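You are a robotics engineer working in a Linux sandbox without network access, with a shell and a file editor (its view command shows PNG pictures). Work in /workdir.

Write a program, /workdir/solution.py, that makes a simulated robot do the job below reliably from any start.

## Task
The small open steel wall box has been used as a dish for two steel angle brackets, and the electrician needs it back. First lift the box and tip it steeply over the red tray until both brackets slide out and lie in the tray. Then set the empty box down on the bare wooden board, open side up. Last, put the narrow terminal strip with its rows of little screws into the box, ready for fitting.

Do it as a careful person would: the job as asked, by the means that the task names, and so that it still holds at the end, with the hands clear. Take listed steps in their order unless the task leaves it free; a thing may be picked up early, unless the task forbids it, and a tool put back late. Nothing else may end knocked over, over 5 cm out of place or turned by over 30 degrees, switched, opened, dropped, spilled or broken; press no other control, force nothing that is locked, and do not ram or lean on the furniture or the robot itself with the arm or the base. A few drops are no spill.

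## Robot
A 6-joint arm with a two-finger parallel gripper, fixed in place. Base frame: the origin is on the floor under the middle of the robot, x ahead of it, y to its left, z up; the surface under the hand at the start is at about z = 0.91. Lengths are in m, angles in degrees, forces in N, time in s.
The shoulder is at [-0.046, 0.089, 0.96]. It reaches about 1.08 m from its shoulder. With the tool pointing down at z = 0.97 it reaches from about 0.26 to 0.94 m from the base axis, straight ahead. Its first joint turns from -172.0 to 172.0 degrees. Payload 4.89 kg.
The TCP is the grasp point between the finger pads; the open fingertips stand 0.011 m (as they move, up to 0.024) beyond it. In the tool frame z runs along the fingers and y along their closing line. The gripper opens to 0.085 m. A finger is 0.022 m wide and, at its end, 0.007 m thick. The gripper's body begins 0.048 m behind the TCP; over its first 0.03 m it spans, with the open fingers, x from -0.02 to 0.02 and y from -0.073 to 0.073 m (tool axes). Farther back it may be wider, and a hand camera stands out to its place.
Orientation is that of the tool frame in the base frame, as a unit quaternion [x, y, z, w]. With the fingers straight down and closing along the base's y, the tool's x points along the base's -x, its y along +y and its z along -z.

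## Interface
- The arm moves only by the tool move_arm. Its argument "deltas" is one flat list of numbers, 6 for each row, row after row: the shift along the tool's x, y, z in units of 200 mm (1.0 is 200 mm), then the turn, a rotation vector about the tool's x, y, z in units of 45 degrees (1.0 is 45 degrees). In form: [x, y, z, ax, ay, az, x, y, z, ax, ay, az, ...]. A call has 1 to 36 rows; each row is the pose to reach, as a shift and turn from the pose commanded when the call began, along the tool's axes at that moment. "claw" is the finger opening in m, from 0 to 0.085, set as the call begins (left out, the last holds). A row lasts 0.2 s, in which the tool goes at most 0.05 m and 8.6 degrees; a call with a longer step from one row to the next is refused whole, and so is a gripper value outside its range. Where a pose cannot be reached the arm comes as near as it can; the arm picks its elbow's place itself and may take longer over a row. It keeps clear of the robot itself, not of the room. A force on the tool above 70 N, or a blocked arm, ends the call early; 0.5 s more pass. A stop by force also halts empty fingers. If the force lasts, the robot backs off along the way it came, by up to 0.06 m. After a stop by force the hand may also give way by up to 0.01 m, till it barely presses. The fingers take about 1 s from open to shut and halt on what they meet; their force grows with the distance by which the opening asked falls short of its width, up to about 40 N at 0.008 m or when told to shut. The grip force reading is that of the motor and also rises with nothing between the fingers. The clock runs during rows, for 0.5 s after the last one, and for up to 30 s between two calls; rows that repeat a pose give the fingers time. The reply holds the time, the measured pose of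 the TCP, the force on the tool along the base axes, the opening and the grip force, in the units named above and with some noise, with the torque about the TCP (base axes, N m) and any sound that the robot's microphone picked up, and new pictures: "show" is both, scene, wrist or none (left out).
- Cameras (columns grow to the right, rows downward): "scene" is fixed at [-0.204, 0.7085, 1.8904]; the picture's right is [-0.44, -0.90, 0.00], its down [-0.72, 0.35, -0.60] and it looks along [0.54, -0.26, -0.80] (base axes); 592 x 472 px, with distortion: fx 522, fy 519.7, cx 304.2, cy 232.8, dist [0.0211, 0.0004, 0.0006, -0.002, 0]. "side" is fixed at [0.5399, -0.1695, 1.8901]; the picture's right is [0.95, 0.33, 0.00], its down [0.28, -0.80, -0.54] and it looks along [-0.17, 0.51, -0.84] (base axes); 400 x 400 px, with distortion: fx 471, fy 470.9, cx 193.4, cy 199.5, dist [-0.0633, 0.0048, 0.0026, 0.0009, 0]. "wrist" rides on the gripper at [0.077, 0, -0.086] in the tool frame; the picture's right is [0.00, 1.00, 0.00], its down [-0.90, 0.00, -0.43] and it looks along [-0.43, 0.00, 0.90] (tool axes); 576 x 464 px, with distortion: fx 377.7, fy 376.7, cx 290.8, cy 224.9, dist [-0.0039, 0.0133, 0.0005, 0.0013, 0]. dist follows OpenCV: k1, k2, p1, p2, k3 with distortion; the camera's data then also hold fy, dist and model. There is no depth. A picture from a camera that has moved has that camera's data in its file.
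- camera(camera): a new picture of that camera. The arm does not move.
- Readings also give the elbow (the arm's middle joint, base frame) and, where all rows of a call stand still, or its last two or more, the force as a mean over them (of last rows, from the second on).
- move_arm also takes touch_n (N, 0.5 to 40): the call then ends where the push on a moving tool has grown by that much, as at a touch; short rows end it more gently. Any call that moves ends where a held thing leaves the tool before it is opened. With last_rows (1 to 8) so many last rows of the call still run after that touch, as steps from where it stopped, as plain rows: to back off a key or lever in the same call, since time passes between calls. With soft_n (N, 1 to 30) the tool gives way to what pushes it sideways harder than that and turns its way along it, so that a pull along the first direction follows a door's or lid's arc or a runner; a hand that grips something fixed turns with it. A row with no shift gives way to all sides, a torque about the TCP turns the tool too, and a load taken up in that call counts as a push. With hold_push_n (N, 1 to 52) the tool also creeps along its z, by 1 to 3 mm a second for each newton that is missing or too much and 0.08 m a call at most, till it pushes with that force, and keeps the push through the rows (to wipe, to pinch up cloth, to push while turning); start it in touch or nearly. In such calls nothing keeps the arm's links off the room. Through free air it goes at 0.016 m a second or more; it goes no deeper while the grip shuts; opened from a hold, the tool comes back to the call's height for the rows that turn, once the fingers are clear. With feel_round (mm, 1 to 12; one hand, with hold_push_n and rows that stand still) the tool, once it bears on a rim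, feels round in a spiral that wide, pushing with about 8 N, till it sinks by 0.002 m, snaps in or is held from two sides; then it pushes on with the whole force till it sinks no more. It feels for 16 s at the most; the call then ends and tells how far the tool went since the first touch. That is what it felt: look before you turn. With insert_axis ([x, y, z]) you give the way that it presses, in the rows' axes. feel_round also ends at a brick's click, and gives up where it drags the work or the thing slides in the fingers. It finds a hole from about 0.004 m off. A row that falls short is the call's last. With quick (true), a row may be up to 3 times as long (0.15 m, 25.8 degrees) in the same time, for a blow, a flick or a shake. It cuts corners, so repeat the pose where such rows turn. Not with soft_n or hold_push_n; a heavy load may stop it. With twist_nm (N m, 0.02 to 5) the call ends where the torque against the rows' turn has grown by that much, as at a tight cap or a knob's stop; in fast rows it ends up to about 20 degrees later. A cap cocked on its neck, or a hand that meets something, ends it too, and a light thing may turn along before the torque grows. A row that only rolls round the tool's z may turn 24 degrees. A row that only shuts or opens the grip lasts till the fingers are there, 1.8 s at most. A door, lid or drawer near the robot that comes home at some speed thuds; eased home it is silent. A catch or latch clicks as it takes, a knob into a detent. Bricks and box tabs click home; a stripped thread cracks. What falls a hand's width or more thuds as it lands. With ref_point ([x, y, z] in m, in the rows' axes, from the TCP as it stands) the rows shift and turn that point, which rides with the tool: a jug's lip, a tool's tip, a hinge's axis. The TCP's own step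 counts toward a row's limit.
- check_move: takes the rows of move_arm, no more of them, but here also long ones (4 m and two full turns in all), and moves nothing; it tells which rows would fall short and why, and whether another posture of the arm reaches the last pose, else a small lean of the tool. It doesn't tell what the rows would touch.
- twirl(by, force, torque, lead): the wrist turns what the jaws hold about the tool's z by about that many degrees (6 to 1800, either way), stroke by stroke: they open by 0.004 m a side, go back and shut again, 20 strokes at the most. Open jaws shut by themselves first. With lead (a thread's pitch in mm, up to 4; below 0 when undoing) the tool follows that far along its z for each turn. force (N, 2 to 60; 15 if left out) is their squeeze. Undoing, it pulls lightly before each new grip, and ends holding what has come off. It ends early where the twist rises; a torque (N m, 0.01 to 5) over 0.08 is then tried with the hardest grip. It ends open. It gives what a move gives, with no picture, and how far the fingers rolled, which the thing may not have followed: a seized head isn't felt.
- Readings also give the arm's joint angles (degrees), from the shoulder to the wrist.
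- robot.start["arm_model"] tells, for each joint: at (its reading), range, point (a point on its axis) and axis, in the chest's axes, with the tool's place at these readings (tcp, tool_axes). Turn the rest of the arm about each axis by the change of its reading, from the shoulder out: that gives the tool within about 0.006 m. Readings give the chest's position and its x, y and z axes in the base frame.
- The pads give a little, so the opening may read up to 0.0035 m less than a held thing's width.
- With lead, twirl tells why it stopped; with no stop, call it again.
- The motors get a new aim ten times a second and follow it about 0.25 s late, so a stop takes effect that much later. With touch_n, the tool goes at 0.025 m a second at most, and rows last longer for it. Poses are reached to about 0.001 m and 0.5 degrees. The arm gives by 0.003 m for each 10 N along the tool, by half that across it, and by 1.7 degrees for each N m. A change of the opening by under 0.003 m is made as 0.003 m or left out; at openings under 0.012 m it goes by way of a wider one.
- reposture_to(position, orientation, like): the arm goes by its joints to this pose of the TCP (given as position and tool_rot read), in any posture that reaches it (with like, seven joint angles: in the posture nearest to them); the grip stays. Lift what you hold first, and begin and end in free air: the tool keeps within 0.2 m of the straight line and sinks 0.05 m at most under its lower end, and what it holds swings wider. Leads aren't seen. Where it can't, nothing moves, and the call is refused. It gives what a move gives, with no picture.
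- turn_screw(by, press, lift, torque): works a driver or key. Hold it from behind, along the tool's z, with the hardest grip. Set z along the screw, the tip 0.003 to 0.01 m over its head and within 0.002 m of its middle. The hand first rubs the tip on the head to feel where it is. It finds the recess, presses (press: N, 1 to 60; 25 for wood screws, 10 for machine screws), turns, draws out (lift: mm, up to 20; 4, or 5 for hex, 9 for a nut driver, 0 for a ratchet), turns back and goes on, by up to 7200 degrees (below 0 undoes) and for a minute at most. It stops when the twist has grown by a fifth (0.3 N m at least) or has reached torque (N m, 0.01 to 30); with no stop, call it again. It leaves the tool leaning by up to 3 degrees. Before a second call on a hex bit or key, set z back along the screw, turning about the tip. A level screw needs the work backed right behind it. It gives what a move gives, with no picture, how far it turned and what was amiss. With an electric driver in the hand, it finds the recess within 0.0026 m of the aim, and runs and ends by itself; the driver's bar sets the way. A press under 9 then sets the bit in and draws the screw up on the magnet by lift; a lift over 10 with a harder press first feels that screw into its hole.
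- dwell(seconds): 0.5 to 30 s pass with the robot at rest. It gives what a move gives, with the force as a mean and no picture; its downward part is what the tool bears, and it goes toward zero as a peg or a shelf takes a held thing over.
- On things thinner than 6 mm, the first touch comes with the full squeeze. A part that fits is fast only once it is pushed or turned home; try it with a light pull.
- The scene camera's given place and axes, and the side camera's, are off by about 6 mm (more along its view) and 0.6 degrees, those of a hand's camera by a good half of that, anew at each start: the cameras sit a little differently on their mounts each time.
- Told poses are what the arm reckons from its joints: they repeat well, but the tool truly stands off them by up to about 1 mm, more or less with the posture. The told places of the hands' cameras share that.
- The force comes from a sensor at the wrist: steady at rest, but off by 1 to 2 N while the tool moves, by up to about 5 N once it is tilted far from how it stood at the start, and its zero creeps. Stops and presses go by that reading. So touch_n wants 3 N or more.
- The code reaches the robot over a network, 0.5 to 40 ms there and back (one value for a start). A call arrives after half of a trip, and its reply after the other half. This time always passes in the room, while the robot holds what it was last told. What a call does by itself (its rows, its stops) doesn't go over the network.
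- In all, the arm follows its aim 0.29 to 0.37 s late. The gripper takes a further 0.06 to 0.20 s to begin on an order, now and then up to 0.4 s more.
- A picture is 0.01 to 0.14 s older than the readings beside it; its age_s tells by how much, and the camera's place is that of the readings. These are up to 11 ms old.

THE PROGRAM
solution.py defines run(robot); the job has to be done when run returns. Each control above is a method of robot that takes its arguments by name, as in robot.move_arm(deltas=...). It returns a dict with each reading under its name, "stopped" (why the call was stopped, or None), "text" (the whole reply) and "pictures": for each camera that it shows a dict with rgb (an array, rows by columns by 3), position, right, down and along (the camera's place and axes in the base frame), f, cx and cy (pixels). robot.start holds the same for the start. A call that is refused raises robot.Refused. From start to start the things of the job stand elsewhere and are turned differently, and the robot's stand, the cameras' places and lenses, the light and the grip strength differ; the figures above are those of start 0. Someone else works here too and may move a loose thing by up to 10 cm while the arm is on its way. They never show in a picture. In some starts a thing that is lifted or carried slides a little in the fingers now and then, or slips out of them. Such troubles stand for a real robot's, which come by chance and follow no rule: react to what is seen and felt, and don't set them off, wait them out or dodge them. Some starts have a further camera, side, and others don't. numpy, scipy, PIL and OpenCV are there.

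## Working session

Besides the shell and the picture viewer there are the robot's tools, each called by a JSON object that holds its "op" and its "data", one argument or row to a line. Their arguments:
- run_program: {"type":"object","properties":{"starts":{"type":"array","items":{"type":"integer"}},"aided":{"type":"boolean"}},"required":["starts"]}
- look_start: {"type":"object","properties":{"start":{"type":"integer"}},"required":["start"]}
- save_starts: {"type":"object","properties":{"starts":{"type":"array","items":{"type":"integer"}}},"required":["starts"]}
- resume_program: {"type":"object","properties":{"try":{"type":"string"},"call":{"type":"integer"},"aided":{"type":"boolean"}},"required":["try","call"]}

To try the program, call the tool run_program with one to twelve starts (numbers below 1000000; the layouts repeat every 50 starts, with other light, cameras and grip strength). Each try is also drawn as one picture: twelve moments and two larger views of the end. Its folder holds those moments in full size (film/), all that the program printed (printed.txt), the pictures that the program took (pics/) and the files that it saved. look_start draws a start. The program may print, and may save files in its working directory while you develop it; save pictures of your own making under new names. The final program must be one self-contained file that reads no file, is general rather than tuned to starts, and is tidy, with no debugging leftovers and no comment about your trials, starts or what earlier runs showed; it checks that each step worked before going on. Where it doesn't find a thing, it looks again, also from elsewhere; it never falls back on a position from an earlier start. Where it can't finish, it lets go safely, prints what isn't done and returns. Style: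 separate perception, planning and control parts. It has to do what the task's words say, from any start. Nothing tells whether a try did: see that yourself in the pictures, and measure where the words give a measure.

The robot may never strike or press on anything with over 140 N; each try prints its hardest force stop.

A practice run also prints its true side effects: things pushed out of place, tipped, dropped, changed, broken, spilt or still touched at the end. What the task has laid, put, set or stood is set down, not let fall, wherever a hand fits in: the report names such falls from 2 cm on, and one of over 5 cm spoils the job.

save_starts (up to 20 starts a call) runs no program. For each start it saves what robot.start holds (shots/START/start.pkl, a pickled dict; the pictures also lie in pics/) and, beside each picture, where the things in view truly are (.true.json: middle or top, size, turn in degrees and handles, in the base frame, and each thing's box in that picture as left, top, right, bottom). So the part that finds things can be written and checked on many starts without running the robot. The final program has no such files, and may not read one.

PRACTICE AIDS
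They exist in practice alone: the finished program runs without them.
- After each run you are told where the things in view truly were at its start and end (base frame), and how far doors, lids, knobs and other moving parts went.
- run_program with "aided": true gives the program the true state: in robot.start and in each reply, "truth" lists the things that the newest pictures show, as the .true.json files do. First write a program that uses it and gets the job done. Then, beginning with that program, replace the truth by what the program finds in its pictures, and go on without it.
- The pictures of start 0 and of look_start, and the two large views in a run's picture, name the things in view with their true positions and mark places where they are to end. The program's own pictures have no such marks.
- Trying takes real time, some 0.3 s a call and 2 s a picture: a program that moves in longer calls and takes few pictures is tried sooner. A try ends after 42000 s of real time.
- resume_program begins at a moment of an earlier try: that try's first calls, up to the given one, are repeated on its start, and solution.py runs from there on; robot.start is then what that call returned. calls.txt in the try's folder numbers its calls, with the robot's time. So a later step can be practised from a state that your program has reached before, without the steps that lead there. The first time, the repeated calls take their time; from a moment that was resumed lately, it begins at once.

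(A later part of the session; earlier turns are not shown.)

```bash
cd /workdir && ls && cat build.sh && wc -l src/*.py && cat src/3_planning.py 2>/dev/null || ls src
```

```text
aidjob.py
boxset.pkl
build.sh
cal.py
cal2.py
common.py
data.py
devtail.py
droptail.py
droptail2.py
droptail3.py
droptail4.py
exp1.py
exp2.py
exp3.py
explib.py
fake.py
final_candidate.py
heldset.pkl
judge.py
kin.py
lib.py
log.json
mkbox.py
mkheld.py
mont.py
mounts.pkl
mounts2.pkl
ortho.py
pics
pourtail.py
ptest.py
rl.py
runs
shots
solution.py
src
src_w6
src_w6b
start0
sub.py
t1.py
t10.py
t11.py
t12.py
t13.py
t14.py
t15.py
t16.py
t17.py
t18.py
t19.py
t2.py
t20.py
t21.py
t22.py
t23.py
t24.py
t25.py
t26.py
t27.py
t28.py
t29.py
t3.py
t30.py
t31.py
t32.py
t33.py
t34.py
t4.py
t40.py
t41.py
t42.py
t43.py
t44.py
t45.py
t46.py
t47.py
t5.py
t6.py
t7.py
t8.py
t9.py
tab.py
tiptail.py
tplan.py
tr.sh
v
#!/bin/sh
cd /workdir; cat src/1_geometry.py src/2_perception.py src/3_planning.py src/4_control.py src/5_job.py > solution.py
[ "$1" = final ] || cat devtail.py >> solution.py
python -c "import ast;ast.parse(open('solution.py').read())"
  228 src/1_geometry.py
  499 src/2_perception.py
  336 src/3_planning.py
  125 src/4_control.py
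  327 src/5_job.py
 1515 total
# ======================================================================================================================
# Planning
# ======================================================================================================================

LINK_MARGIN = 0.006  # kept round the arm's links on top of any clearance asked for
CEILING = 1.39  # underside of the wall cupboards, which begin this far from the arm's base:
CEILING_FROM = 0.62
CAMERA_AT = np.array([0.077, 0, -0.086])  # in the tool frame
HOVER = 0.05  # height above a grasp or a release at which the last look is taken
PINCH = 0.002  # height of the fingertips over the strip's underside
HANG = 78.0  # tilt at which the box hangs steeply but still keeps the brackets
DRAG = 0.03  # how far a box that stands against something is pulled away from it


class Load:
    """A thing in the hand, with its pose in the tool frame."""

    def __init__(self, name, pose):
        self.name, self.pose = name, pose

    def balls(self):
        length, width, height = SIZE[self.name]
        radius = 0.003
        rings = [rectangle(length - 2 * radius, width - 2 * radius, z) for z in (radius, height - radius)]
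        points = apply(self.pose, np.vstack([along_ring(ring, 0.016) for ring in rings]))
        return np.column_stack([points, np.full(len(points), radius + 0.001)])


def spread_of(things):
    """The corners of all the things."""
    return np.vstack([apply(pose, corners(name)) for name, pose in things.items()])


class Room:
    """Obstacles: the counter, the cupboards over it, the wall behind it and the things as blocks."""

    def __init__(self, things, base, without=(), full_box=False):
        self.base, self.blocks = base, []
        for name, pose in things.items():
            if name in without:
                continue
            if name not in ("tray", "box"):
                self._add(pose, SIZE[name])
                continue
            self._add_walls(name, pose, 0.012 if name == "tray" else 0.002)
            if "floors" not in without:
                self._add(pose, (*SIZE[name][:2], FLOOR))
        if full_box and "box" in things and "box" not in without:
            self._add(things["box"], (0.1, 0.04, 0.044))
        self.normals, self.wall = np.eye(3)[:1], np.inf
        if "board" in things:  # the wall may stand right behind the hindmost thing, turned either way
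            self.normals = turn(Z, bearing(things["board"][:3, 3] - base) + np.arange(-30, 31, 7.5))[:, :3, 0]
            self.wall = np.max(spread_of(things) @ self.normals.T, 0)

    def _add(self, pose, size):
        self.blocks.append((inverse(pose @ shift(z=size[2] / 2)), np.array(size) / 2))

    def _add_walls(self, name, pose, wall):
        length, width, height = SIZE[name]
        for side in (-1, 1):
            self._add(pose @ shift(x=side * (length - wall) / 2), (wall, width, height))
            self._add(pose @ shift(y=side * (width - wall) / 2), (length, wall, height))

    def gap(self, centres, radii, near_counter=False):
        """Least distance from each set of balls (..., n, 3) to an obstacle; near_counter allows touching the counter."""
        gap = np.maximum(CEILING - centres[..., 2], CEILING_FROM - np.linalg.norm(centres[..., :2] - self.base[:2], axis=-1))
        height = centres[..., 2] - COUNTER
        gap = np.minimum(gap, np.where(near_counter & (height > radii - 0.002), np.inf, height))
        gap = np.minimum(gap, np.min(self.wall - centres @ self.normals.T, -1))
        for to_block, half in self.blocks:
            out = np.abs(centres @ to_block[:3, :3].T + to_block[:3, 3]) - half
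            gap = np.minimum(gap, np.linalg.norm(np.maximum(out, 0), axis=-1) + np.minimum(out.max(-1), 0))
        return np.min(gap - radii, -1)


def shortfall(gap, wanted):
    """Cost of having less clearance than wanted; infinite where there is none."""
    return np.where(gap > 0, (np.maximum(wanted - gap, 0) / wanted) ** 2, np.inf)


def ranked(cost):
    """Indices of the feasible candidates, cheapest first."""
    return [i for i in np.argsort(cost, kind="stable") if np.isfinite(cost[i])]


class Planner:
    """Chooses poses and paths that are in reach and clear of the things, whose poses it is given in a dict."""

    def __init__(self, arm, things):
        self.arm, self.things = arm, things
        self.box_full = True

    def room(self, without=(), **elsewhere):
        return Room({**self.things, **elsewhere}, self.arm.base, without, self.box_full)

    def clearance(self, poses, room, opening, load=None, near_counter=False):
        """Clearance of arm, hand and load at each tool pose; minus infinity out of reach."""
        flat = poses.reshape(-1, 4, 4)
        gap = np.full(len(flat), -np.inf)
        balls = hand_balls(opening) if load is None else np.vstack([hand_balls(opening), load.balls()])
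        reachable = np.flatnonzero(self.arm.reaches(flat))
        for part in np.array_split(reachable, len(reachable) // 500 + 1):
            links, radii = self.arm.link_balls(flat[part])
            of_hand = room.gap(apply(flat[part], balls[:, :3]), balls[:, 3], near_counter)
            gap[part] = np.minimum(of_hand, room.gap(links, radii + LINK_MARGIN))
        return gap.reshape(poses.shape[:-2])

    def drawn_back(self, pose, rise):
        """The pose raised, and drawn toward the base as far as is needed to stay in reach."""
        flat = pose.reshape(-1, 4, 4)
        inward = self.arm.base[:2] - flat[:, :2, 3]
        inward /= np.linalg.norm(inward, axis=-1, keepdims=True)
        back = np.arange(0, 0.15, 0.004)[:, None]
        tries = shift(back * inward[:, 0], back * inward[:, 1], rise) @ flat
        side = np.sign(self.arm.posture(flat)[:, 5])
        posture = self.arm.posture(tries)
        over = (np.sign(posture[..., 5]) != side) & (np.abs(posture[..., 5]) > 150)
        posture[..., 5] = np.clip(posture[..., 5] + 360 * side * over, *(self.arm.limits[5] + (0.2, -0.2)))
        tries = self.arm.pose(posture)
        return tries[np.argmax(self.arm.reaches(tries), 0), np.arange(len(flat))].reshape(pose.shape)

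    def descent(self, poses):
        """For each pose, some poses on the way down to it, which is square to the fingers' closing line."""
        above = [self.drawn_back(poses @ shift(y=-rise * poses[..., 2, 1]), rise) for rise in (HOVER, 0.03, 0.015)]
        return np.stack(above + [poses], -3)

    def between(self, start, goal, count=24):
        """Poses on the straight line between the two poses' postures."""
        return self.arm.pose(np.linspace(self.arm.posture(start), self.arm.posture(goal), count))

    def spills(self, poses, now, load):
        """Whether these tool poses tilt a full box too far, and farther than the pose now does."""
        if not (self.box_full and load and load.name == "box"):
            return np.zeros(poses.shape[:-2], bool)
        return tilt_of(poses @ load.pose) > max(22, tilt_of(now @ load.pose) + 3)

    def routes(self, start, goal, opening, load):
        """Paths from start to goal, the lowest clear one first."""
        room = self.room(without=[load.name] if load else [])
        paths = [self.between(start, goal, 48)]
        for top in max(start[2, 3], goal[2, 3]) + np.array([0.0, 0.025, 0.055, 0.095, 0.135]):
            a, b = (self.drawn_back(pose, top - pose[2, 3]) for pose in (start, goal))
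            paths.append(np.vstack([self.between(start, a, 8), self.between(a, b, 32), self.between(b, goal, 8)]))
        costs = []
        for path in paths:
            gap = self.clearance(path, room, opening, load)
            gap = gap[np.argmax(np.isfinite(gap)):]  # the start itself may lie just outside the limits
            clear = np.all(gap > min(0.003, gap[0] - 0.001, gap[-1] - 0.001)) and not self.spills(path, start, load).any()
            ramp = np.linspace(-0.002, 0.15, len(gap))
            wanted = np.minimum(0.025 if load else 0.015, np.minimum(gap[0] + ramp, gap[-1] + ramp[::-1]))
            costs.append(max(np.max(wanted - gap), 0.0) if clear else np.inf)
        return [paths[i] for i in ranked(costs)]

    def lookouts(self, heading):
        """High poses near the base, clear of anything on the counter, that scan it from the heading outward."""
        near, far = (0.33, 0.40, -30.0), (0.40, 0.28, -55.0)
        poses = []
        for i, veer in enumerate((0, 20, -20, -42, 42, 64, -64)):
            for reach, rise, pitch in (near, far)[::-1 if i % 2 else 1]:
                poses.append(self.arm.pose(np.array([heading + veer - 12, reach, rise, pitch, 90.0, 170.0])))
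        return [pose for pose in poses if self.arm.reaches(pose)]

    def sweep(self, heading, start):
        """Points that cover the counter in front of the wall, in the order of their distance from start."""
        reach, veer = grid((0.56, 0.74, 0.92), np.arange(-45, 46, 18))
        points = (standing(*self.arm.base[:2], COUNTER, heading + veer) @ shift(reach))[:, :3, 3]
        room = self.room()
        points = points[np.min(room.wall - points @ room.normals.T, -1) > -0.1]
        return points[np.argsort(np.linalg.norm(points - start, axis=1))]

    def views(self, target, now, distance, load=None):
        """Tool poses from which the hand's camera sees the target past the fingers and any load, best first."""
        held = load.name if load else None
        beside = (-0.48, 0.48) if held == "box" else (0.0,)
        veer, lean, scale, aside = grid(np.arange(-40, 41, 10), (20, 30, 40, 50), (1, 1.15, 1.3, 0.85), beside)
        poses = turn(Z, bearing(target - self.arm.base) + veer) @ leaning(lean)
        sight = np.column_stack(np.broadcast_arrays(-0.18 if held == "strip" else -0.36, aside, 0.93))
        reach = CAMERA_AT + distance * scale[:, None] * sight
        poses[:, :3, 3] = target - np.einsum("nij,nj->ni", poses[:, :3, :3], reach)
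        gap = self.clearance(poses, self.room(without=[held]), WIDE_OPEN, load)
        spin = np.abs(self.arm.posture(poses)[:, 5] - self.arm.posture(now)[5])
        cost = 2 * shortfall(gap - 0.015, 0.03) + 2 * np.abs(scale - 1) + np.abs(lean - 28) / 60 + np.abs(veer) / 150
        return [poses[i] for i in ranked(np.where(self.spills(poses, now, load), np.inf, cost + spin / 200))]

    def parking(self, load, now):
        """Tool poses that stand the load near where it was taken, with room for a leaning grasp, best first."""
        x, y, yaw = grid(np.arange(-0.24, 0.241, 0.015), np.arange(-0.24, 0.241, 0.015), np.arange(-45, 46, 15))
        centre = self.things[load.name][:3, 3]
        spots = standing(centre[0] + x, centre[1] + y, COUNTER, bearing(centre - self.arm.base) + yaw)
        hull = cv2.convexHull(spread_of(self.things)[:, :2].astype(np.float32))
        on_counter = np.array([cv2.pointPolygonTest(hull, tuple(map(float, s[:2, 3])), True) > 0.03 for s in spots])
        room = self.room(without=[load.name])
        regrasp = self.arm.eased(spots @ shift(-0.03, 0, 0.025) @ leaning(45.0))
        gap = self.clearance(regrasp, room, WIDE_OPEN, near_counter=True)
        poses = spots @ inverse(load.pose)
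        gap = np.minimum(gap, self.clearance(poses, room, WIDE_OPEN, load, near_counter=True))
        spin = np.abs(self.arm.posture(poses)[:, 5] - self.arm.posture(now)[5])
        cost = 3 * shortfall(gap, 0.015) + 10 * np.hypot(x, y) + np.abs(yaw) / 100 + spin / 80
        return [poses[i] for i in ranked(np.where(on_counter, cost, np.inf))]

    # ---- the box

    def box_grasps(self, box, any_hold=False):
        """Grasps across the box's width as (pose, opening), best first.

        A leaning hand near one end leaves the box's mouth free for tipping. any_hold only has to lift it.
        """
        box = outward(box, self.arm.base)
        if any_hold:
            lean, back, depth = grid(np.arange(-25, 66, 10), np.arange(-4, 5) * 0.0125, (0.027, 0.022, 0.017, 0.012))
        else:
            lean, back, depth = grid((45,), (0.04, 0.03, 0.02, 0.01), (0.027, 0.022, 0.017))
        dip = fingertip(SIZE["box"][1]) * np.cos(np.radians(lean)) + 0.011 * np.abs(np.sin(np.radians(lean)))
        height = SIZE["box"][2] - depth + dip
        poses = self.arm.eased(box @ shift(-back, 0, height) @ leaning(lean))
        room = self.room(without=["box"], box=box)
        gap = self.clearance(self.descent(poses), room, WIDE_OPEN).min(1)
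        cost = 2 * shortfall(gap - 0.001, 0.008) + np.abs(lean - 25) / 40 + np.abs(back - 0.03) * 20 + (0.027 - depth) * 80
        return [(poses[i], WIDE_OPEN) for i in ranked(cost)]

    def box_drags(self, box):
        """Ways to pull the box clear of what it stands against, with the shut fingers inside a long wall, best first.

        Each is a pair of tool poses: where the fingers reach in and where they end.
        """
        box = outward(box, self.arm.base)
        room = self.room(without=["box", "floors"], box=box)
        along, lean = grid((0.0, -0.02, 0.02), (20, 0, 40))
        tip, sine, cosine = fingertip(0.0), np.sin(np.radians(lean)), np.cos(np.radians(lean))
        hand = shift(along - tip * sine, 0, 0.016 + tip * cosine + 0.011 * sine) @ leaning(lean)
        found = []
        for side in (-1, 1):
            moved = box @ shift(y=side * DRAG)
            balls = Load("box", moved).balls()
            if room.gap(balls[:, :3], balls[:, 3], near_counter=True) > 0 and self.box_grasps(moved, any_hold=True):
                start, end = (self.arm.eased(at @ shift(y=side * y) @ hand) for at, y in ((box, 0.016), (moved, 0.027)))
                gap = self.clearance(self.descent(np.stack([start, end], 1)), room, 0.0).min((1, 2))
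                cost = shortfall(gap, 0.008) + 20 * np.abs(along)
                found += [(cost[i], start[i], end[i]) for i in ranked(cost)]
        return [item[1:] for item in sorted(found, key=lambda item: item[0])]

    def pours(self, load, now, tilt):
        """Paths that tip the level box out over the tray, best first. Each is three arrays of poses.

        The first rolls it, away from the last joint's nearer stop, till its far end hangs down. The second lowers that
        end into the tray, so that the brackets have little way to fall. The third tips it on to the tilt.
        """
        side = np.sign(self.arm.posture(now)[5])
        tray = self.things["tray"]
        hand = inverse(load.pose)
        lean = np.degrees(np.arctan2(hand[0, 2], -hand[2, 2]))
        roll, sunk, tipped = (np.clip((np.arange(25) - first) / count, 0, 1) for first, count in ((0, 12), (12, 3), (15, 9)))
        slope = HANG * roll + (tilt - HANG) * tipped
        options = grid(np.arange(-45, 46, 7.5), (0.04, 0.025, 0.01, -0.01, -0.03), (0.018, 0.024, 0.034, 0.046, 0.06, 0.08))
        veer, ahead, height = (a[:, None] for a in options)
        heading = bearing(tray[:3, 3] - self.arm.base) + veer
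        poses = turn(Z, heading) @ leaning(slope + lean * (1 - 2 * roll)) @ turn(Z, -side * 180 * roll)
        box = poses @ load.pose
        length, _, depth = SIZE["box"]
        spout = np.outer(np.sin(roll * np.pi / 2), (length / 2, 0, depth))
        spout = np.einsum("cnij,nj->cni", box[..., :3, :3], spout) + box[..., :3, 3]
        lowest = apply(box, corners("box"))[..., 2].min(-1)
        above = np.maximum(height, SIZE["tray"][2] + 0.018)
        rise = 0.0027 * np.maximum(slope - 108, 0)  # keeps the camera, now under the hand, over the tray's rim
        forward = ahead - 0.04 * (1 - sunk) * np.where(ahead < 0.04, 1, 0.5)
        poses[..., 0, 3] = tray[0, 3] + forward * np.cos(np.radians(heading)) - spout[..., 0]
        poses[..., 1, 3] = tray[1, 3] + forward * np.sin(np.radians(heading)) - spout[..., 1]
        poses[..., 2, 3] = tray[2, 3] + above + (height - above) * sunk + rise - lowest
        gap = self.clearance(poses, self.room(without=["box"]), SIZE["box"][1], load).min(1)
        last_joint = self.arm.posture(poses)[..., 5]
        steady = (np.abs(np.diff(last_joint, axis=1)).max(1) < 45) & (last_joint[:, 0] * side > 0)
        veer, ahead, height = options
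        # The brackets run out toward the hand: there has to be tray on that side of the spout.
        direction = np.abs(turn(Z, heading[:, 0] - yaw_of(tray))[:, :2, 0]) + 1e-6
        run = ahead + np.min((SIZE["tray"][:2] / 2 - 0.008) / direction, 1)
        cost = 3 * shortfall(gap - 0.002, 0.012) + 4 * shortfall(run - 0.06, 0.08) + 40 * height + np.abs(veer) / 200
        return [np.split(poses[i], (13, 16)) for i in ranked(np.where(steady, cost, np.inf))]

    def box_places(self, load):
        """Tool poses that stand the box squarely on the board where the strip can still be laid in, best first."""
        board = self.things["board"]
        heading = bearing(board[:3, 3] - self.arm.base)
        square = wrap(yaw_of(board) - heading, 180)
        veers = np.concatenate([np.arange(-90, 91, 4), [square, square - 180 * np.sign(square)]])
        veer, near = grid(veers, np.arange(0, 0.031, 0.003))
        centre = board @ shift(z=SIZE["board"][2])
        inward = -near * np.array([np.cos(np.radians(heading)), np.sin(np.radians(heading))])[:, None]
        spots = standing(centre[0, 3] + inward[0], centre[1, 3] + inward[1], centre[2, 3], heading + veer)
        poses = spots @ inverse(load.pose)
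        room = self.room(without=["box", "board"])
        gap = self.clearance(self.descent(poses), room, WIDE_OPEN, load).min(1)
        half = SIZE["box"][:2] / 2
        sole = np.column_stack(grid(np.linspace(-half[0], half[0], 23), np.linspace(-half[1], half[1], 13), (0,)))
        over = np.abs(apply(inverse(centre) @ spots, sole)[..., :2]) - SIZE["board"][:2] / 2 + 0.004
        overhang = np.mean(np.clip(over.max(-1) / 0.006, 0, 1), -1)
        lay = spots[:, None] @ shift(-0.016, 0, FLOOR + 0.027) @ leaning(np.array([25.0, 35.0, 45.0, 50.0]))
        lay_gap = self.clearance(lay, room, 0.03).max(1)
        cost = 0.5 * shortfall(gap - 0.001, 0.007) + shortfall(lay_gap, 0.008) + 4 * overhang + 40 * near
        cost += np.abs(veer) / 600 + np.abs(wrap(veer - square, 180)) / 300
        return [poses[i] for i in ranked(cost)]

    # ---- the strip

    def strip_places(self, load, slants=(0, -6, 6, -12, 12)):
        """Tool poses that lay the held strip along the middle of the box's floor, best first, and their costs."""
        end, askew, near, slant = grid((0, 180), (0, -3, 3, -6, 6, -10, 10), (0, 0.004, 0.008), slants)
        height = FLOOR + np.abs(np.sin(np.radians(slant))) * SIZE["strip"][0] / 2
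        poses = self.things["box"] @ turn(Z, end) @ standing(-near, 0, height, askew) @ turn(Y, slant) @ inverse(load.pose)
        gap = self.clearance(self.descent(poses), self.room(without=["strip", "floors"]), SIZE["strip"][1] + 0.007).min(1)
        cost = shortfall(gap, 0.008) + np.abs(askew) / 10 + 60 * near + np.abs(slant) / 6
        return [(poses[i], cost[i]) for i in ranked(cost)]

    def strip_grasps(self, strip):
        """Grasps across the strip as (pose, opening), best first. Those that can also lay it in the box come first."""
        room = self.room(without=["strip", "floors"])
        tip, found = fingertip(SIZE["strip"][1]), []
        end, bank, shy = grid((0, 180), (0, -10, 10), (0, 0.003))
        for lean, ahead in itertools.product((25.0, 35.0, 45.0, 50.0, 10.0, 0.0, 60.0, 70.0), np.arange(-4, 5) * 0.01):
            sine, cosine = np.sin(np.radians(lean)), np.cos(np.radians(lean))
            hold = shift(ahead - tip * sine + 0.011 * cosine, 0, tip * cosine + 0.011 * sine) @ leaning(lean)
            places = self.strip_places(Load("strip", inverse(shift(z=PINCH) @ hold)), slants=(0,))
            poses = self.arm.eased(strip @ standing(0, 0, PINCH + shy + np.abs(bank) / 5000, end) @ turn(X, bank) @ hold)
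            cost = abs(lean - 30) / 100 + (ahead / 0.025) ** 2 + np.abs(bank) / 4 + shy * 1500
            if places:
                cost += places[0][1] + np.abs(self.arm.posture(poses)[:, 5] - self.arm.posture(places[0][0])[5]) / 900
            else:
                cost += 10
            # Nothing else may come between the fingers as they shut.
            gap = np.min([self.clearance(poses, room, opening, near_counter=True) for opening in (0.016, 0.023)], 0)
            gap = np.where(gap > 0, gap + 0.004, gap)
            for opening in (0.029, 0.036, 0.044):
                gap = np.minimum(gap, self.clearance(self.descent(poses), room, opening, near_counter=True).min(1))
                total = cost + 2 * shortfall(gap, 0.01) + (0.044 - opening) * 40
                found += [(total[i], poses[i], opening) for i in ranked(total)]
        return [item[1:] for item in sorted(found, key=lambda item: item[0])]
```

```bash
cd /workdir && cat src/5_job.py && cat t46.py t47.py t45.py
```

```text
# ======================================================================================================================
# The job
# ======================================================================================================================

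VIEWING_DISTANCE = {"box": 0.27, "tray": 0.35, "board": 0.29, "strip": 0.26}
TRIES = 5  # of one approach
PATIENCE = 20  # for the setbacks of the whole job, by their weights


class NoWay(Failure):
    """None of the planned moves can be made."""


class Lost(Failure):
    """A thing is not found anywhere."""

    weight = 8


class OffBoard(Failure):
    """The box has to be stood on the board once more."""


def has_moved(before, after, slack=1.0):
    distance, angle = apart(before, after)
    return distance > 0.005 * slack or angle > 4 * slack


class Job:
    """The steps of the job, each with its checks, built from looking, picking and putting."""

    def __init__(self, robot):
        self.things = {}
        self.arm, self.hand, self.eyes = Arm(robot.start), Hand(robot), Eyes(self.things)
        self.planner = Planner(self.arm, self.things)
        self.heading = bearing(View(robot.start["pictures"]["scene"]).gaze(COUNTER) - self.arm.base)
        self.view = None  # the newest one

    # ---- moving and looking

    def go(self, plans, path_of=np.array):
        """Goes to the beginning of the first plan whose path the arm can follow, and gives that plan."""
        for plan in plans[:25]:
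            path = path_of(plan).reshape(-1, 4, 4)
            for route in self.planner.routes(self.hand.aim, path[0], self.hand.opening, self.hand.load)[:3]:
                if self.hand.can_follow(np.vstack([route, path])):
                    self.hand.follow(route)
                    return plan
        raise NoWay("there is no clear way for the arm")

    def look(self):
        """Takes a picture, and measures in it how the load now lies in the fingers."""
        tool, load = self.hand.pose, self.hand.load
        self.view = self.eyes.view(self.hand.picture(), tool, self.hand.opening)
        if load:
            held = self.eyes.in_hand(self.view, load.name, tool, load.pose)
            if held is not None:
                load.pose = squared(held)
            self.view.hide(apply(tool @ load.pose, corners(load.name) * 1.05))

    def look_from(self, poses):
        """Takes a picture from the first of the poses that the arm can get to; tells whether there was one."""
        try:
            self.go(poses)
        except NoWay:
            return False
        if not self.hand.load:
            self.hand.grip(WIDE_OPEN)
        self.look()
        return True

    def look_at(self, point, distance):
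        distance *= 1.3 if self.hand.load else 1.0
        return self.look_from(self.planner.views(point, self.hand.aim, distance, self.hand.load))

    def sees(self, name):
        """Whether the newest picture shows where the thing is. Past a load, a part of it in its place will do."""
        if self.hand.load is None:
            return self.eyes.find(self.view, name)
        if self.hand.load.name == "box":  # it hides so much that a pose found earlier is the better one
            return self.eyes.confirm(self.view, name) or self.eyes.find(self.view, name)
        return self.eyes.find(self.view, name) or self.eyes.confirm(self.view, name)

    def survey(self):
        """Scans the counter from high up until it knows roughly where everything is."""
        for lookout in self.planner.lookouts(self.heading):
            missing = [name for name in LEAST_SHARE if name not in self.things]
            if missing and self.look_from([lookout]):
                for name in missing:
                    self.eyes.find(self.view, name, roughly=True)

    def inspect(self, name):
        """Looks at a thing's place, if need be from several distances; tells whether its pose is now known."""
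        for farther in (0.65, 1.0, 1.35) if self.hand.load else (1.0, 1.35, 0.85):
            if self.look_at(self.things[name][:3, 3], farther * VIEWING_DISTANCE[name]):
                if self.sees(name):
                    return True
                self.eyes.find(self.view, name, roughly=True)
        return False

    def locate(self, name):
        """Takes a close look at a thing. Where it is not, searches the counter from near, then from high up."""
        if name in self.things and self.inspect(name):
            return
        last_seen = self.things.get(name, self.hand.aim)[:3, 3]
        points = self.planner.sweep(self.heading, last_seen) if "board" in self.things else []
        near = (self.look_at(point, 0.3) for point in points)
        high = (self.look_from([lookout]) for lookout in self.planner.lookouts(self.heading))
        for looked in itertools.chain(near, high):
            if looked and self.eyes.find(self.view, name, roughly=True) and self.inspect(name):
                return
        raise Lost(f"the {name} is nowhere to be seen")

    # ---- picking and putting

    def pick(self, name, grasps_for):
        """Takes a located thing with the best of the grasps that the function gives for its pose, and lifts it."""
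        for slack in np.linspace(1, 3, TRIES):
            planned = self.things[name]
            grasps = grasps_for(planned)
            if not grasps:
                raise Failure(f"there is no room for the hand at the {name}")
            self.hand.grip(grasps[0][1])
            grasp, opening = self.go(grasps, lambda plan: self.planner.descent(plan[0]))
            self.hand.grip(opening)
            self.look()
            if self.eyes.recheck(self.view, name):
                if has_moved(planned, self.things[name], slack):
                    continue
                if self.close_on(name, self.arm.eased(self.things[name] @ inverse(planned) @ grasp)):
                    return
            self.locate(name)
        raise Failure(f"the fingers did not get hold of the {name}")

    def close_on(self, name, grasp):
        """From over the grasp goes down, shuts the fingers if the thing is between them, and rises again."""
        descent, opening = self.planner.descent(grasp), self.hand.opening
        self.hand.feel(descent)
        expected = forward(inverse(self.hand.pose) @ self.things[name])
        if apart(self.hand.pose, grasp)[0] < 0.004 and (name in self.eyes.fallen or self.is_in_reach(name, expected)):
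            self.hand.grip(0.0)
            if self.hand.holds(name):
                self.hand.load = Load(name, squared(expected))
                self.hand.follow(self.planner.drawn_back(grasp, HOVER + 0.02), step=0.015)
                return True
            self.hand.grip(opening)
        self.hand.follow(descent[0], step=0.015)
        return False

    def is_in_reach(self, name, expected):
        """Whether a new picture shows the thing between the open fingers, at about this pose in the tool frame."""
        self.look()
        seen = self.eyes.in_hand(self.view, name, self.hand.pose, expected)
        return seen is not None and apart(seen, expected)[0] < 0.015

    def carry(self, plans_for, path_of, target, located=False):
        """Brings the load to the beginning of the best plan, until it and the target are where that plan has them."""
        load = self.hand.load
        for slack in np.linspace(1, 3, TRIES):
            held, there = load.pose, self.things.get(target)
            plan = self.go(plans_for(load), path_of)
            self.look()
            if target and not (self.sees(target) or located):
                self.locate(target)
                located = True
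            elif not has_moved(held, load.pose, slack) and not (target and has_moved(there, self.things[target])):
                return plan
        raise Failure(f"the {load.name} does not stay put in the fingers")

    def put(self, places_for, bearer=None, located=False):
        """Sets the load down by touch at the best of the tool poses that the function gives for it, and lets go."""
        load = self.hand.load
        place = self.carry(places_for, self.planner.descent, bearer, located)
        descent, below = self.planner.descent(place), shift(z=-0.012) @ place
        touched = self.hand.feel(np.vstack([descent[:3], below[None]]), step=0.003)
        if touched and self.hand.pose[2, 3] > place[2, 3] + 0.003:  # a jolt can pass for a touch
            touched = self.hand.feel(below, step=0.002)
        if touched and self.hand.pose[2, 3] < place[2, 3] + 0.012:
            self.let_go()
        self.hand.follow([pose for pose in descent[2::-1] if pose[2, 3] > self.hand.pose[2, 3] - 0.01], step=0.012)
        if self.hand.load:
            raise Failure(f"the {load.name} did not come to rest at the height expected")

    def park(self):
        """Sets the load down on the counter, so that it can be taken afresh."""
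        self.put(lambda load: self.planner.parking(load, self.hand.aim))

    def let_go(self):
        load, self.hand.load = self.hand.load, None
        self.expect(load.name, self.hand.pose @ load.pose)
        self.eyes.note_set_down(load.name)
        self.hand.grip(min(self.hand.opening + (0.008 if load.name == "strip" else 0.02), WIDE_OPEN))

    def expect(self, name, pose):
        """Takes it, until it is seen, that a thing has come to rest under this pose."""
        self.things[name] = standing(*pose[:2, 3], self.eyes.bearer(name, pose)[1], yaw_of(pose))

    def drag_box(self):
        """Pulls the box a little way along, reaching in at a place where no bracket is in the way."""
        drags = self.planner.box_drags(self.things["box"])
        self.hand.grip(0.0)
        while drags:
            start, end = drag = self.go(drags, lambda plan: self.planner.descent(plan[0]))
            drags = [other for other in drags if other is not drag]
            if self.hand.feel(self.planner.descent(start), force=3.0):
                self.hand.follow(self.planner.descent(start)[0], step=0.015)
                continue
            self.hand.feel(end, force=8.0)
            self.hand.follow(self.planner.descent(self.hand.aim)[::-1], step=0.015)
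            return
        raise Failure("there is no room for the hand at the box")

    def take_box(self):
        """Takes the box with a leaning hand; where there is no room for that, moves it to a freer place first."""
        self.locate("box")
        if not self.planner.box_grasps(self.things["box"], any_hold=True):
            self.drag_box()
            self.locate("box")
        if not self.planner.box_grasps(self.things["box"]):
            self.pick("box", lambda box: self.planner.box_grasps(box, any_hold=True))
            self.park()
            self.locate("box")
        self.pick("box", self.planner.box_grasps)

    # ---- the steps

    def empty_box(self):
        self.locate("board")
        self.locate("tray")
        self.take_box()
        for tilt in (120.0, 135.0, 150.0):
            roll, sink, tip = self.carry(lambda load: self.planner.pours(load, self.hand.aim, tilt), np.vstack, "tray")
            self.hand.follow(roll, step=0.02)
            if self.hand.feel(sink, force=5.0):  # something is in the way, such as a bracket that is out already
                tip = shift(z=self.hand.pose[2, 3] - sink[-1, 2, 3] + 0.008) @ tip
            self.hand.follow(tip, step=0.008, angle=2.0)
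            self.hand.wait(0.6)
            self.hand.follow(roll[::-1], step=0.02)
            self.look()
            if looks_empty(self.view.unmasked(), self.hand.pose @ self.hand.load.pose):
                self.planner.box_full = False
                return
        raise Failure("the brackets did not come out of the box")

    def stand_box(self):
        if not self.hand.load:
            self.take_box()
        self.locate("board")
        self.put(self.planner.box_places, "board", located=True)
        self.check_box()

    def check_box(self):
        self.locate("box")
        if not lies_within(self.things["box"], self.things["board"], "board", margin=0.015):
            raise OffBoard("the box does not stand on the board")

    def lay_strip(self):
        self.locate("strip")
        strip = self.things["strip"]
        if not self.strip_is_in() or (tilt_of(strip) > 10 and self.planner.strip_grasps(strip)):
            self.pick("strip", self.planner.strip_grasps)
            self.put(lambda load: [pose for pose, _ in self.planner.strip_places(load)], "box")
        self.check_box()
        if not self.sees("strip"):
            self.locate("strip")
        if not self.strip_is_in():
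            raise Failure("the strip does not lie in the box")

    def strip_is_in(self):
        ends = self.things["strip"] @ shift(np.array([-0.5, 0.5]) * SIZE["strip"][0])
        return lies_within(ends, self.things["box"], "box").all()

    def check_tray(self):
        """Looks for both brackets in the tray, from several distances if one hides the other."""
        self.locate("tray")
        most = count_brackets(self.view, self.things["tray"])
        for distance in np.array([0.8, 1.3]) * VIEWING_DISTANCE["tray"]:
            if most < 2 and self.look_at(self.things["tray"][:3, 3], distance) and self.sees("tray"):
                most = max(most, count_brackets(self.view, self.things["tray"]))
        if most == 0:
            raise Lost("no bracket is to be seen in the tray")
        if most == 1:
            print("The tray shows one heap of steel; the two brackets could not be told apart in it.")

    def stand_clear(self):
        """Sets down what is still in the hand, if need be on what is right under it, and moves the hand up and away."""
        if self.hand.load:
            with contextlib.suppress(Failure):
                self.park()
        if self.hand.load:
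            with contextlib.suppress(Failure):
                self.hand.feel(shift(z=COUNTER - self.hand.aim[2, 3]) @ self.hand.aim)
                self.let_go()
        with contextlib.suppress(Failure):
            self.go([self.planner.drawn_back(self.hand.aim, rise) for rise in (0.06, 0.03, 0.0)])

    def run(self):
        steps = {
            self.survey: "find the things",
            self.empty_box: "tip the brackets into the tray",
            self.stand_box: "stand the box on the board",
            self.lay_strip: "lay the strip in the box",
            self.check_tray: "make sure of the brackets in the tray",
        }
        undone, patience, failed = list(steps), PATIENCE, False
        while undone and patience > 0:
            try:
                if failed and self.hand.load:
                    self.park()
                undone[0]()
                undone, failed = undone[1:], False
            except Failure as failure:
                print(f"Setback while trying to {steps[undone[0]]}: {failure}.")
                patience, failed = patience - failure.weight, True
                if isinstance(failure, Dropped):
                    self.expect(failure.name, failure.pose)
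                    self.eyes.fallen.add(failure.name)
                if isinstance(failure, OffBoard) and self.stand_box not in undone:
                    undone.insert(0, self.stand_box)
        if undone:
            print("Not done:", "; ".join(steps[step] for step in undone))
            self.stand_clear()


def run(robot):
    Job(robot).run()
import numpy as np, json, glob, re, sys, time, warnings
S=sys.argv[1]
for f in ('1_geometry','2_perception','3_planning'): exec(open(f'{S}/{f}.py').read())
seen={}; out=[]
for d in sorted(glob.glob('runs/0[123]*'),reverse=True):
    k=int(d.split('start')[1])%50
    if k in seen: continue
    try: t=open(d+'/trace.txt').read(); st=json.load(open(d+'/log.json'))[0]['rep']; arm=Arm(st)
    except: continue
    T={}
    for m in re.finditer(r'find (\w+) (?:rough )?\[\s*([-\d.e]+)\s+([-\d.e]+)\s+([-\d.e]+)\s*\] yaw ([-\d.]+)',t.split('close_on')[0]): T[m[1]]=standing(*map(float,m.groups()[1:]))
    if not all(n in T for n in('box','tray','board')): continue
    seen[k]=1; P=Planner(arm,T); G=P.box_grasps(T['box']); g=G[0][0] if G else arm.eased(outward(T['box'],arm.base)@shift(-.03,0,.024)@leaning(45.)); load=Load('box',squared(forward(inverse(g)@T['box']))); r=[]
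    for tilt in(120,135,150):
        W=P.pours(load,g,tilt)
        if not W: r.append('none'); continue
        path=np.vstack(W[0]); low=apply(path@load.pose,corners('box'))[...,2].min(-1); i=np.argmin(low); gap=P.clearance(path,P.room(without=['box']),.072,load).min()
        sp=(path[i]@load.pose@[.066,0,.033,1])[:2]-T['tray'][:2,3]
        r.append(f"{(low[i]-.91)*1000:.0f}/{gap*1000:.0f}/{sp@path[-1][:2,2]/np.linalg.norm(path[-1][:2,2])*1000:.0f}")
    out.append(f"{k}: "+' '.join(r))
print(' | '.join(sorted(out,key=lambda s:int(s.split(':')[0]))))
import numpy as np, json, re, sys
for f in ('1_geometry','2_perception','3_planning'): exec(open(f'src/{f}.py').read())
np.set_printoptions(precision=0,suppress=True,linewidth=220)
for d in ('runs/034_start90','runs/034_start94'):
    t=open(d+'/trace.txt').read(); arm=Arm(json.load(open(d+'/log.json'))[0]['rep']); T={}
    for m in re.finditer(r'find (\w+) (?:rough )?\[\s*([-\d.e]+)\s+([-\d.e]+)\s+([-\d.e]+)\s*\] yaw ([-\d.]+)',t.split('close_on')[0]): T[m[1]]=standing(*map(float,m.groups()[1:]))
    P=Planner(arm,T); g=P.box_grasps(T['box'])[0][0]; load=Load('box',squared(forward(inverse(g)@T['box'])))
    keep={}; c=P.clearance
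    def cl(p,*a,**k): keep['p']=p; keep['g']=c(p,*a,**k); return keep['g']
    P.clearance=cl; W=P.pours(load,g,120); print(d,len(W),np.linalg.norm(T['tray'][:2,3]-arm.base[:2]).round(3),t.count('CHECK'))
    q=arm.posture(keep['p']); ext=(arm.upper+arm.fore)*np.cos(np.radians(4.5))-np.hypot(q[...,1],q[...,2])
    i=np.argmax(ext.min(1)); print(' reach margin',ext[i]*1000); print(' gap',np.clip(keep['g'][i],-1,1)*1000)
import json,glob,sys,numpy as np
from scipy.spatial.transform import Rotation as R
rows=[]
for d in sorted(sum((glob.glob(f'runs/{p}_*') for p in sys.argv[1:]),[])):
    try: L=json.load(open(d+'/log.json'))
    except: continue
    P=[e for e in L if e['tag'].endswith('empty_box') or e['tag'].endswith('/pour')]
    P=[e for e in P if e['name']=='move_arm']
    if len(P)<4 or not P[0]['rep'].get('truth'): continue
    g=lambda e,n:[t for t in e['rep']['truth'] if n in t['name']]
    if len(g(P[0],'bracket'))<2 or not g(P[0],'tray'): continue
    early=sum(t['centre'][2]<.96 for t in g(P[0],'bracket')); k=-3 if len(P)<7 else 2
    E=max(P[:5],key=lambda e:g(e,'box')[0].get('tilt',0)); box=g(E,'box')[0]; z=R.from_quat(E['rep']['tool_rot']).as_matrix()[:2,2]; z/=np.linalg.norm(z)
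    spout=np.array(box['centre'][:2])+.02*z
    far=[np.linalg.norm(np.array(t['centre'][:2])-spout) for t in g(P[-1],'bracket')]
    moved=np.linalg.norm(np.subtract(g(P[-1],'tray')[0]['centre'],g(P[0],'tray')[0]['centre']))
    rows.append((early,max(far),min(far),moved,g(P[0],'box')[0]['tilt'],box['centre'][2]))
A=np.array(rows); np.set_printoptions(precision=3,suppress=True,linewidth=200)
print(len(A),'early exits',A[:,0].sum())
for i,n in((1,'far'),(2,'near'),(3,'tray moved'),(4,'tilt after roll'),(5,'box z')): print(n,np.percentile(A[:,i],[0,25,50,75,90,100]))
print('tray hit share',np.mean(A[:,3]>.0012))
```

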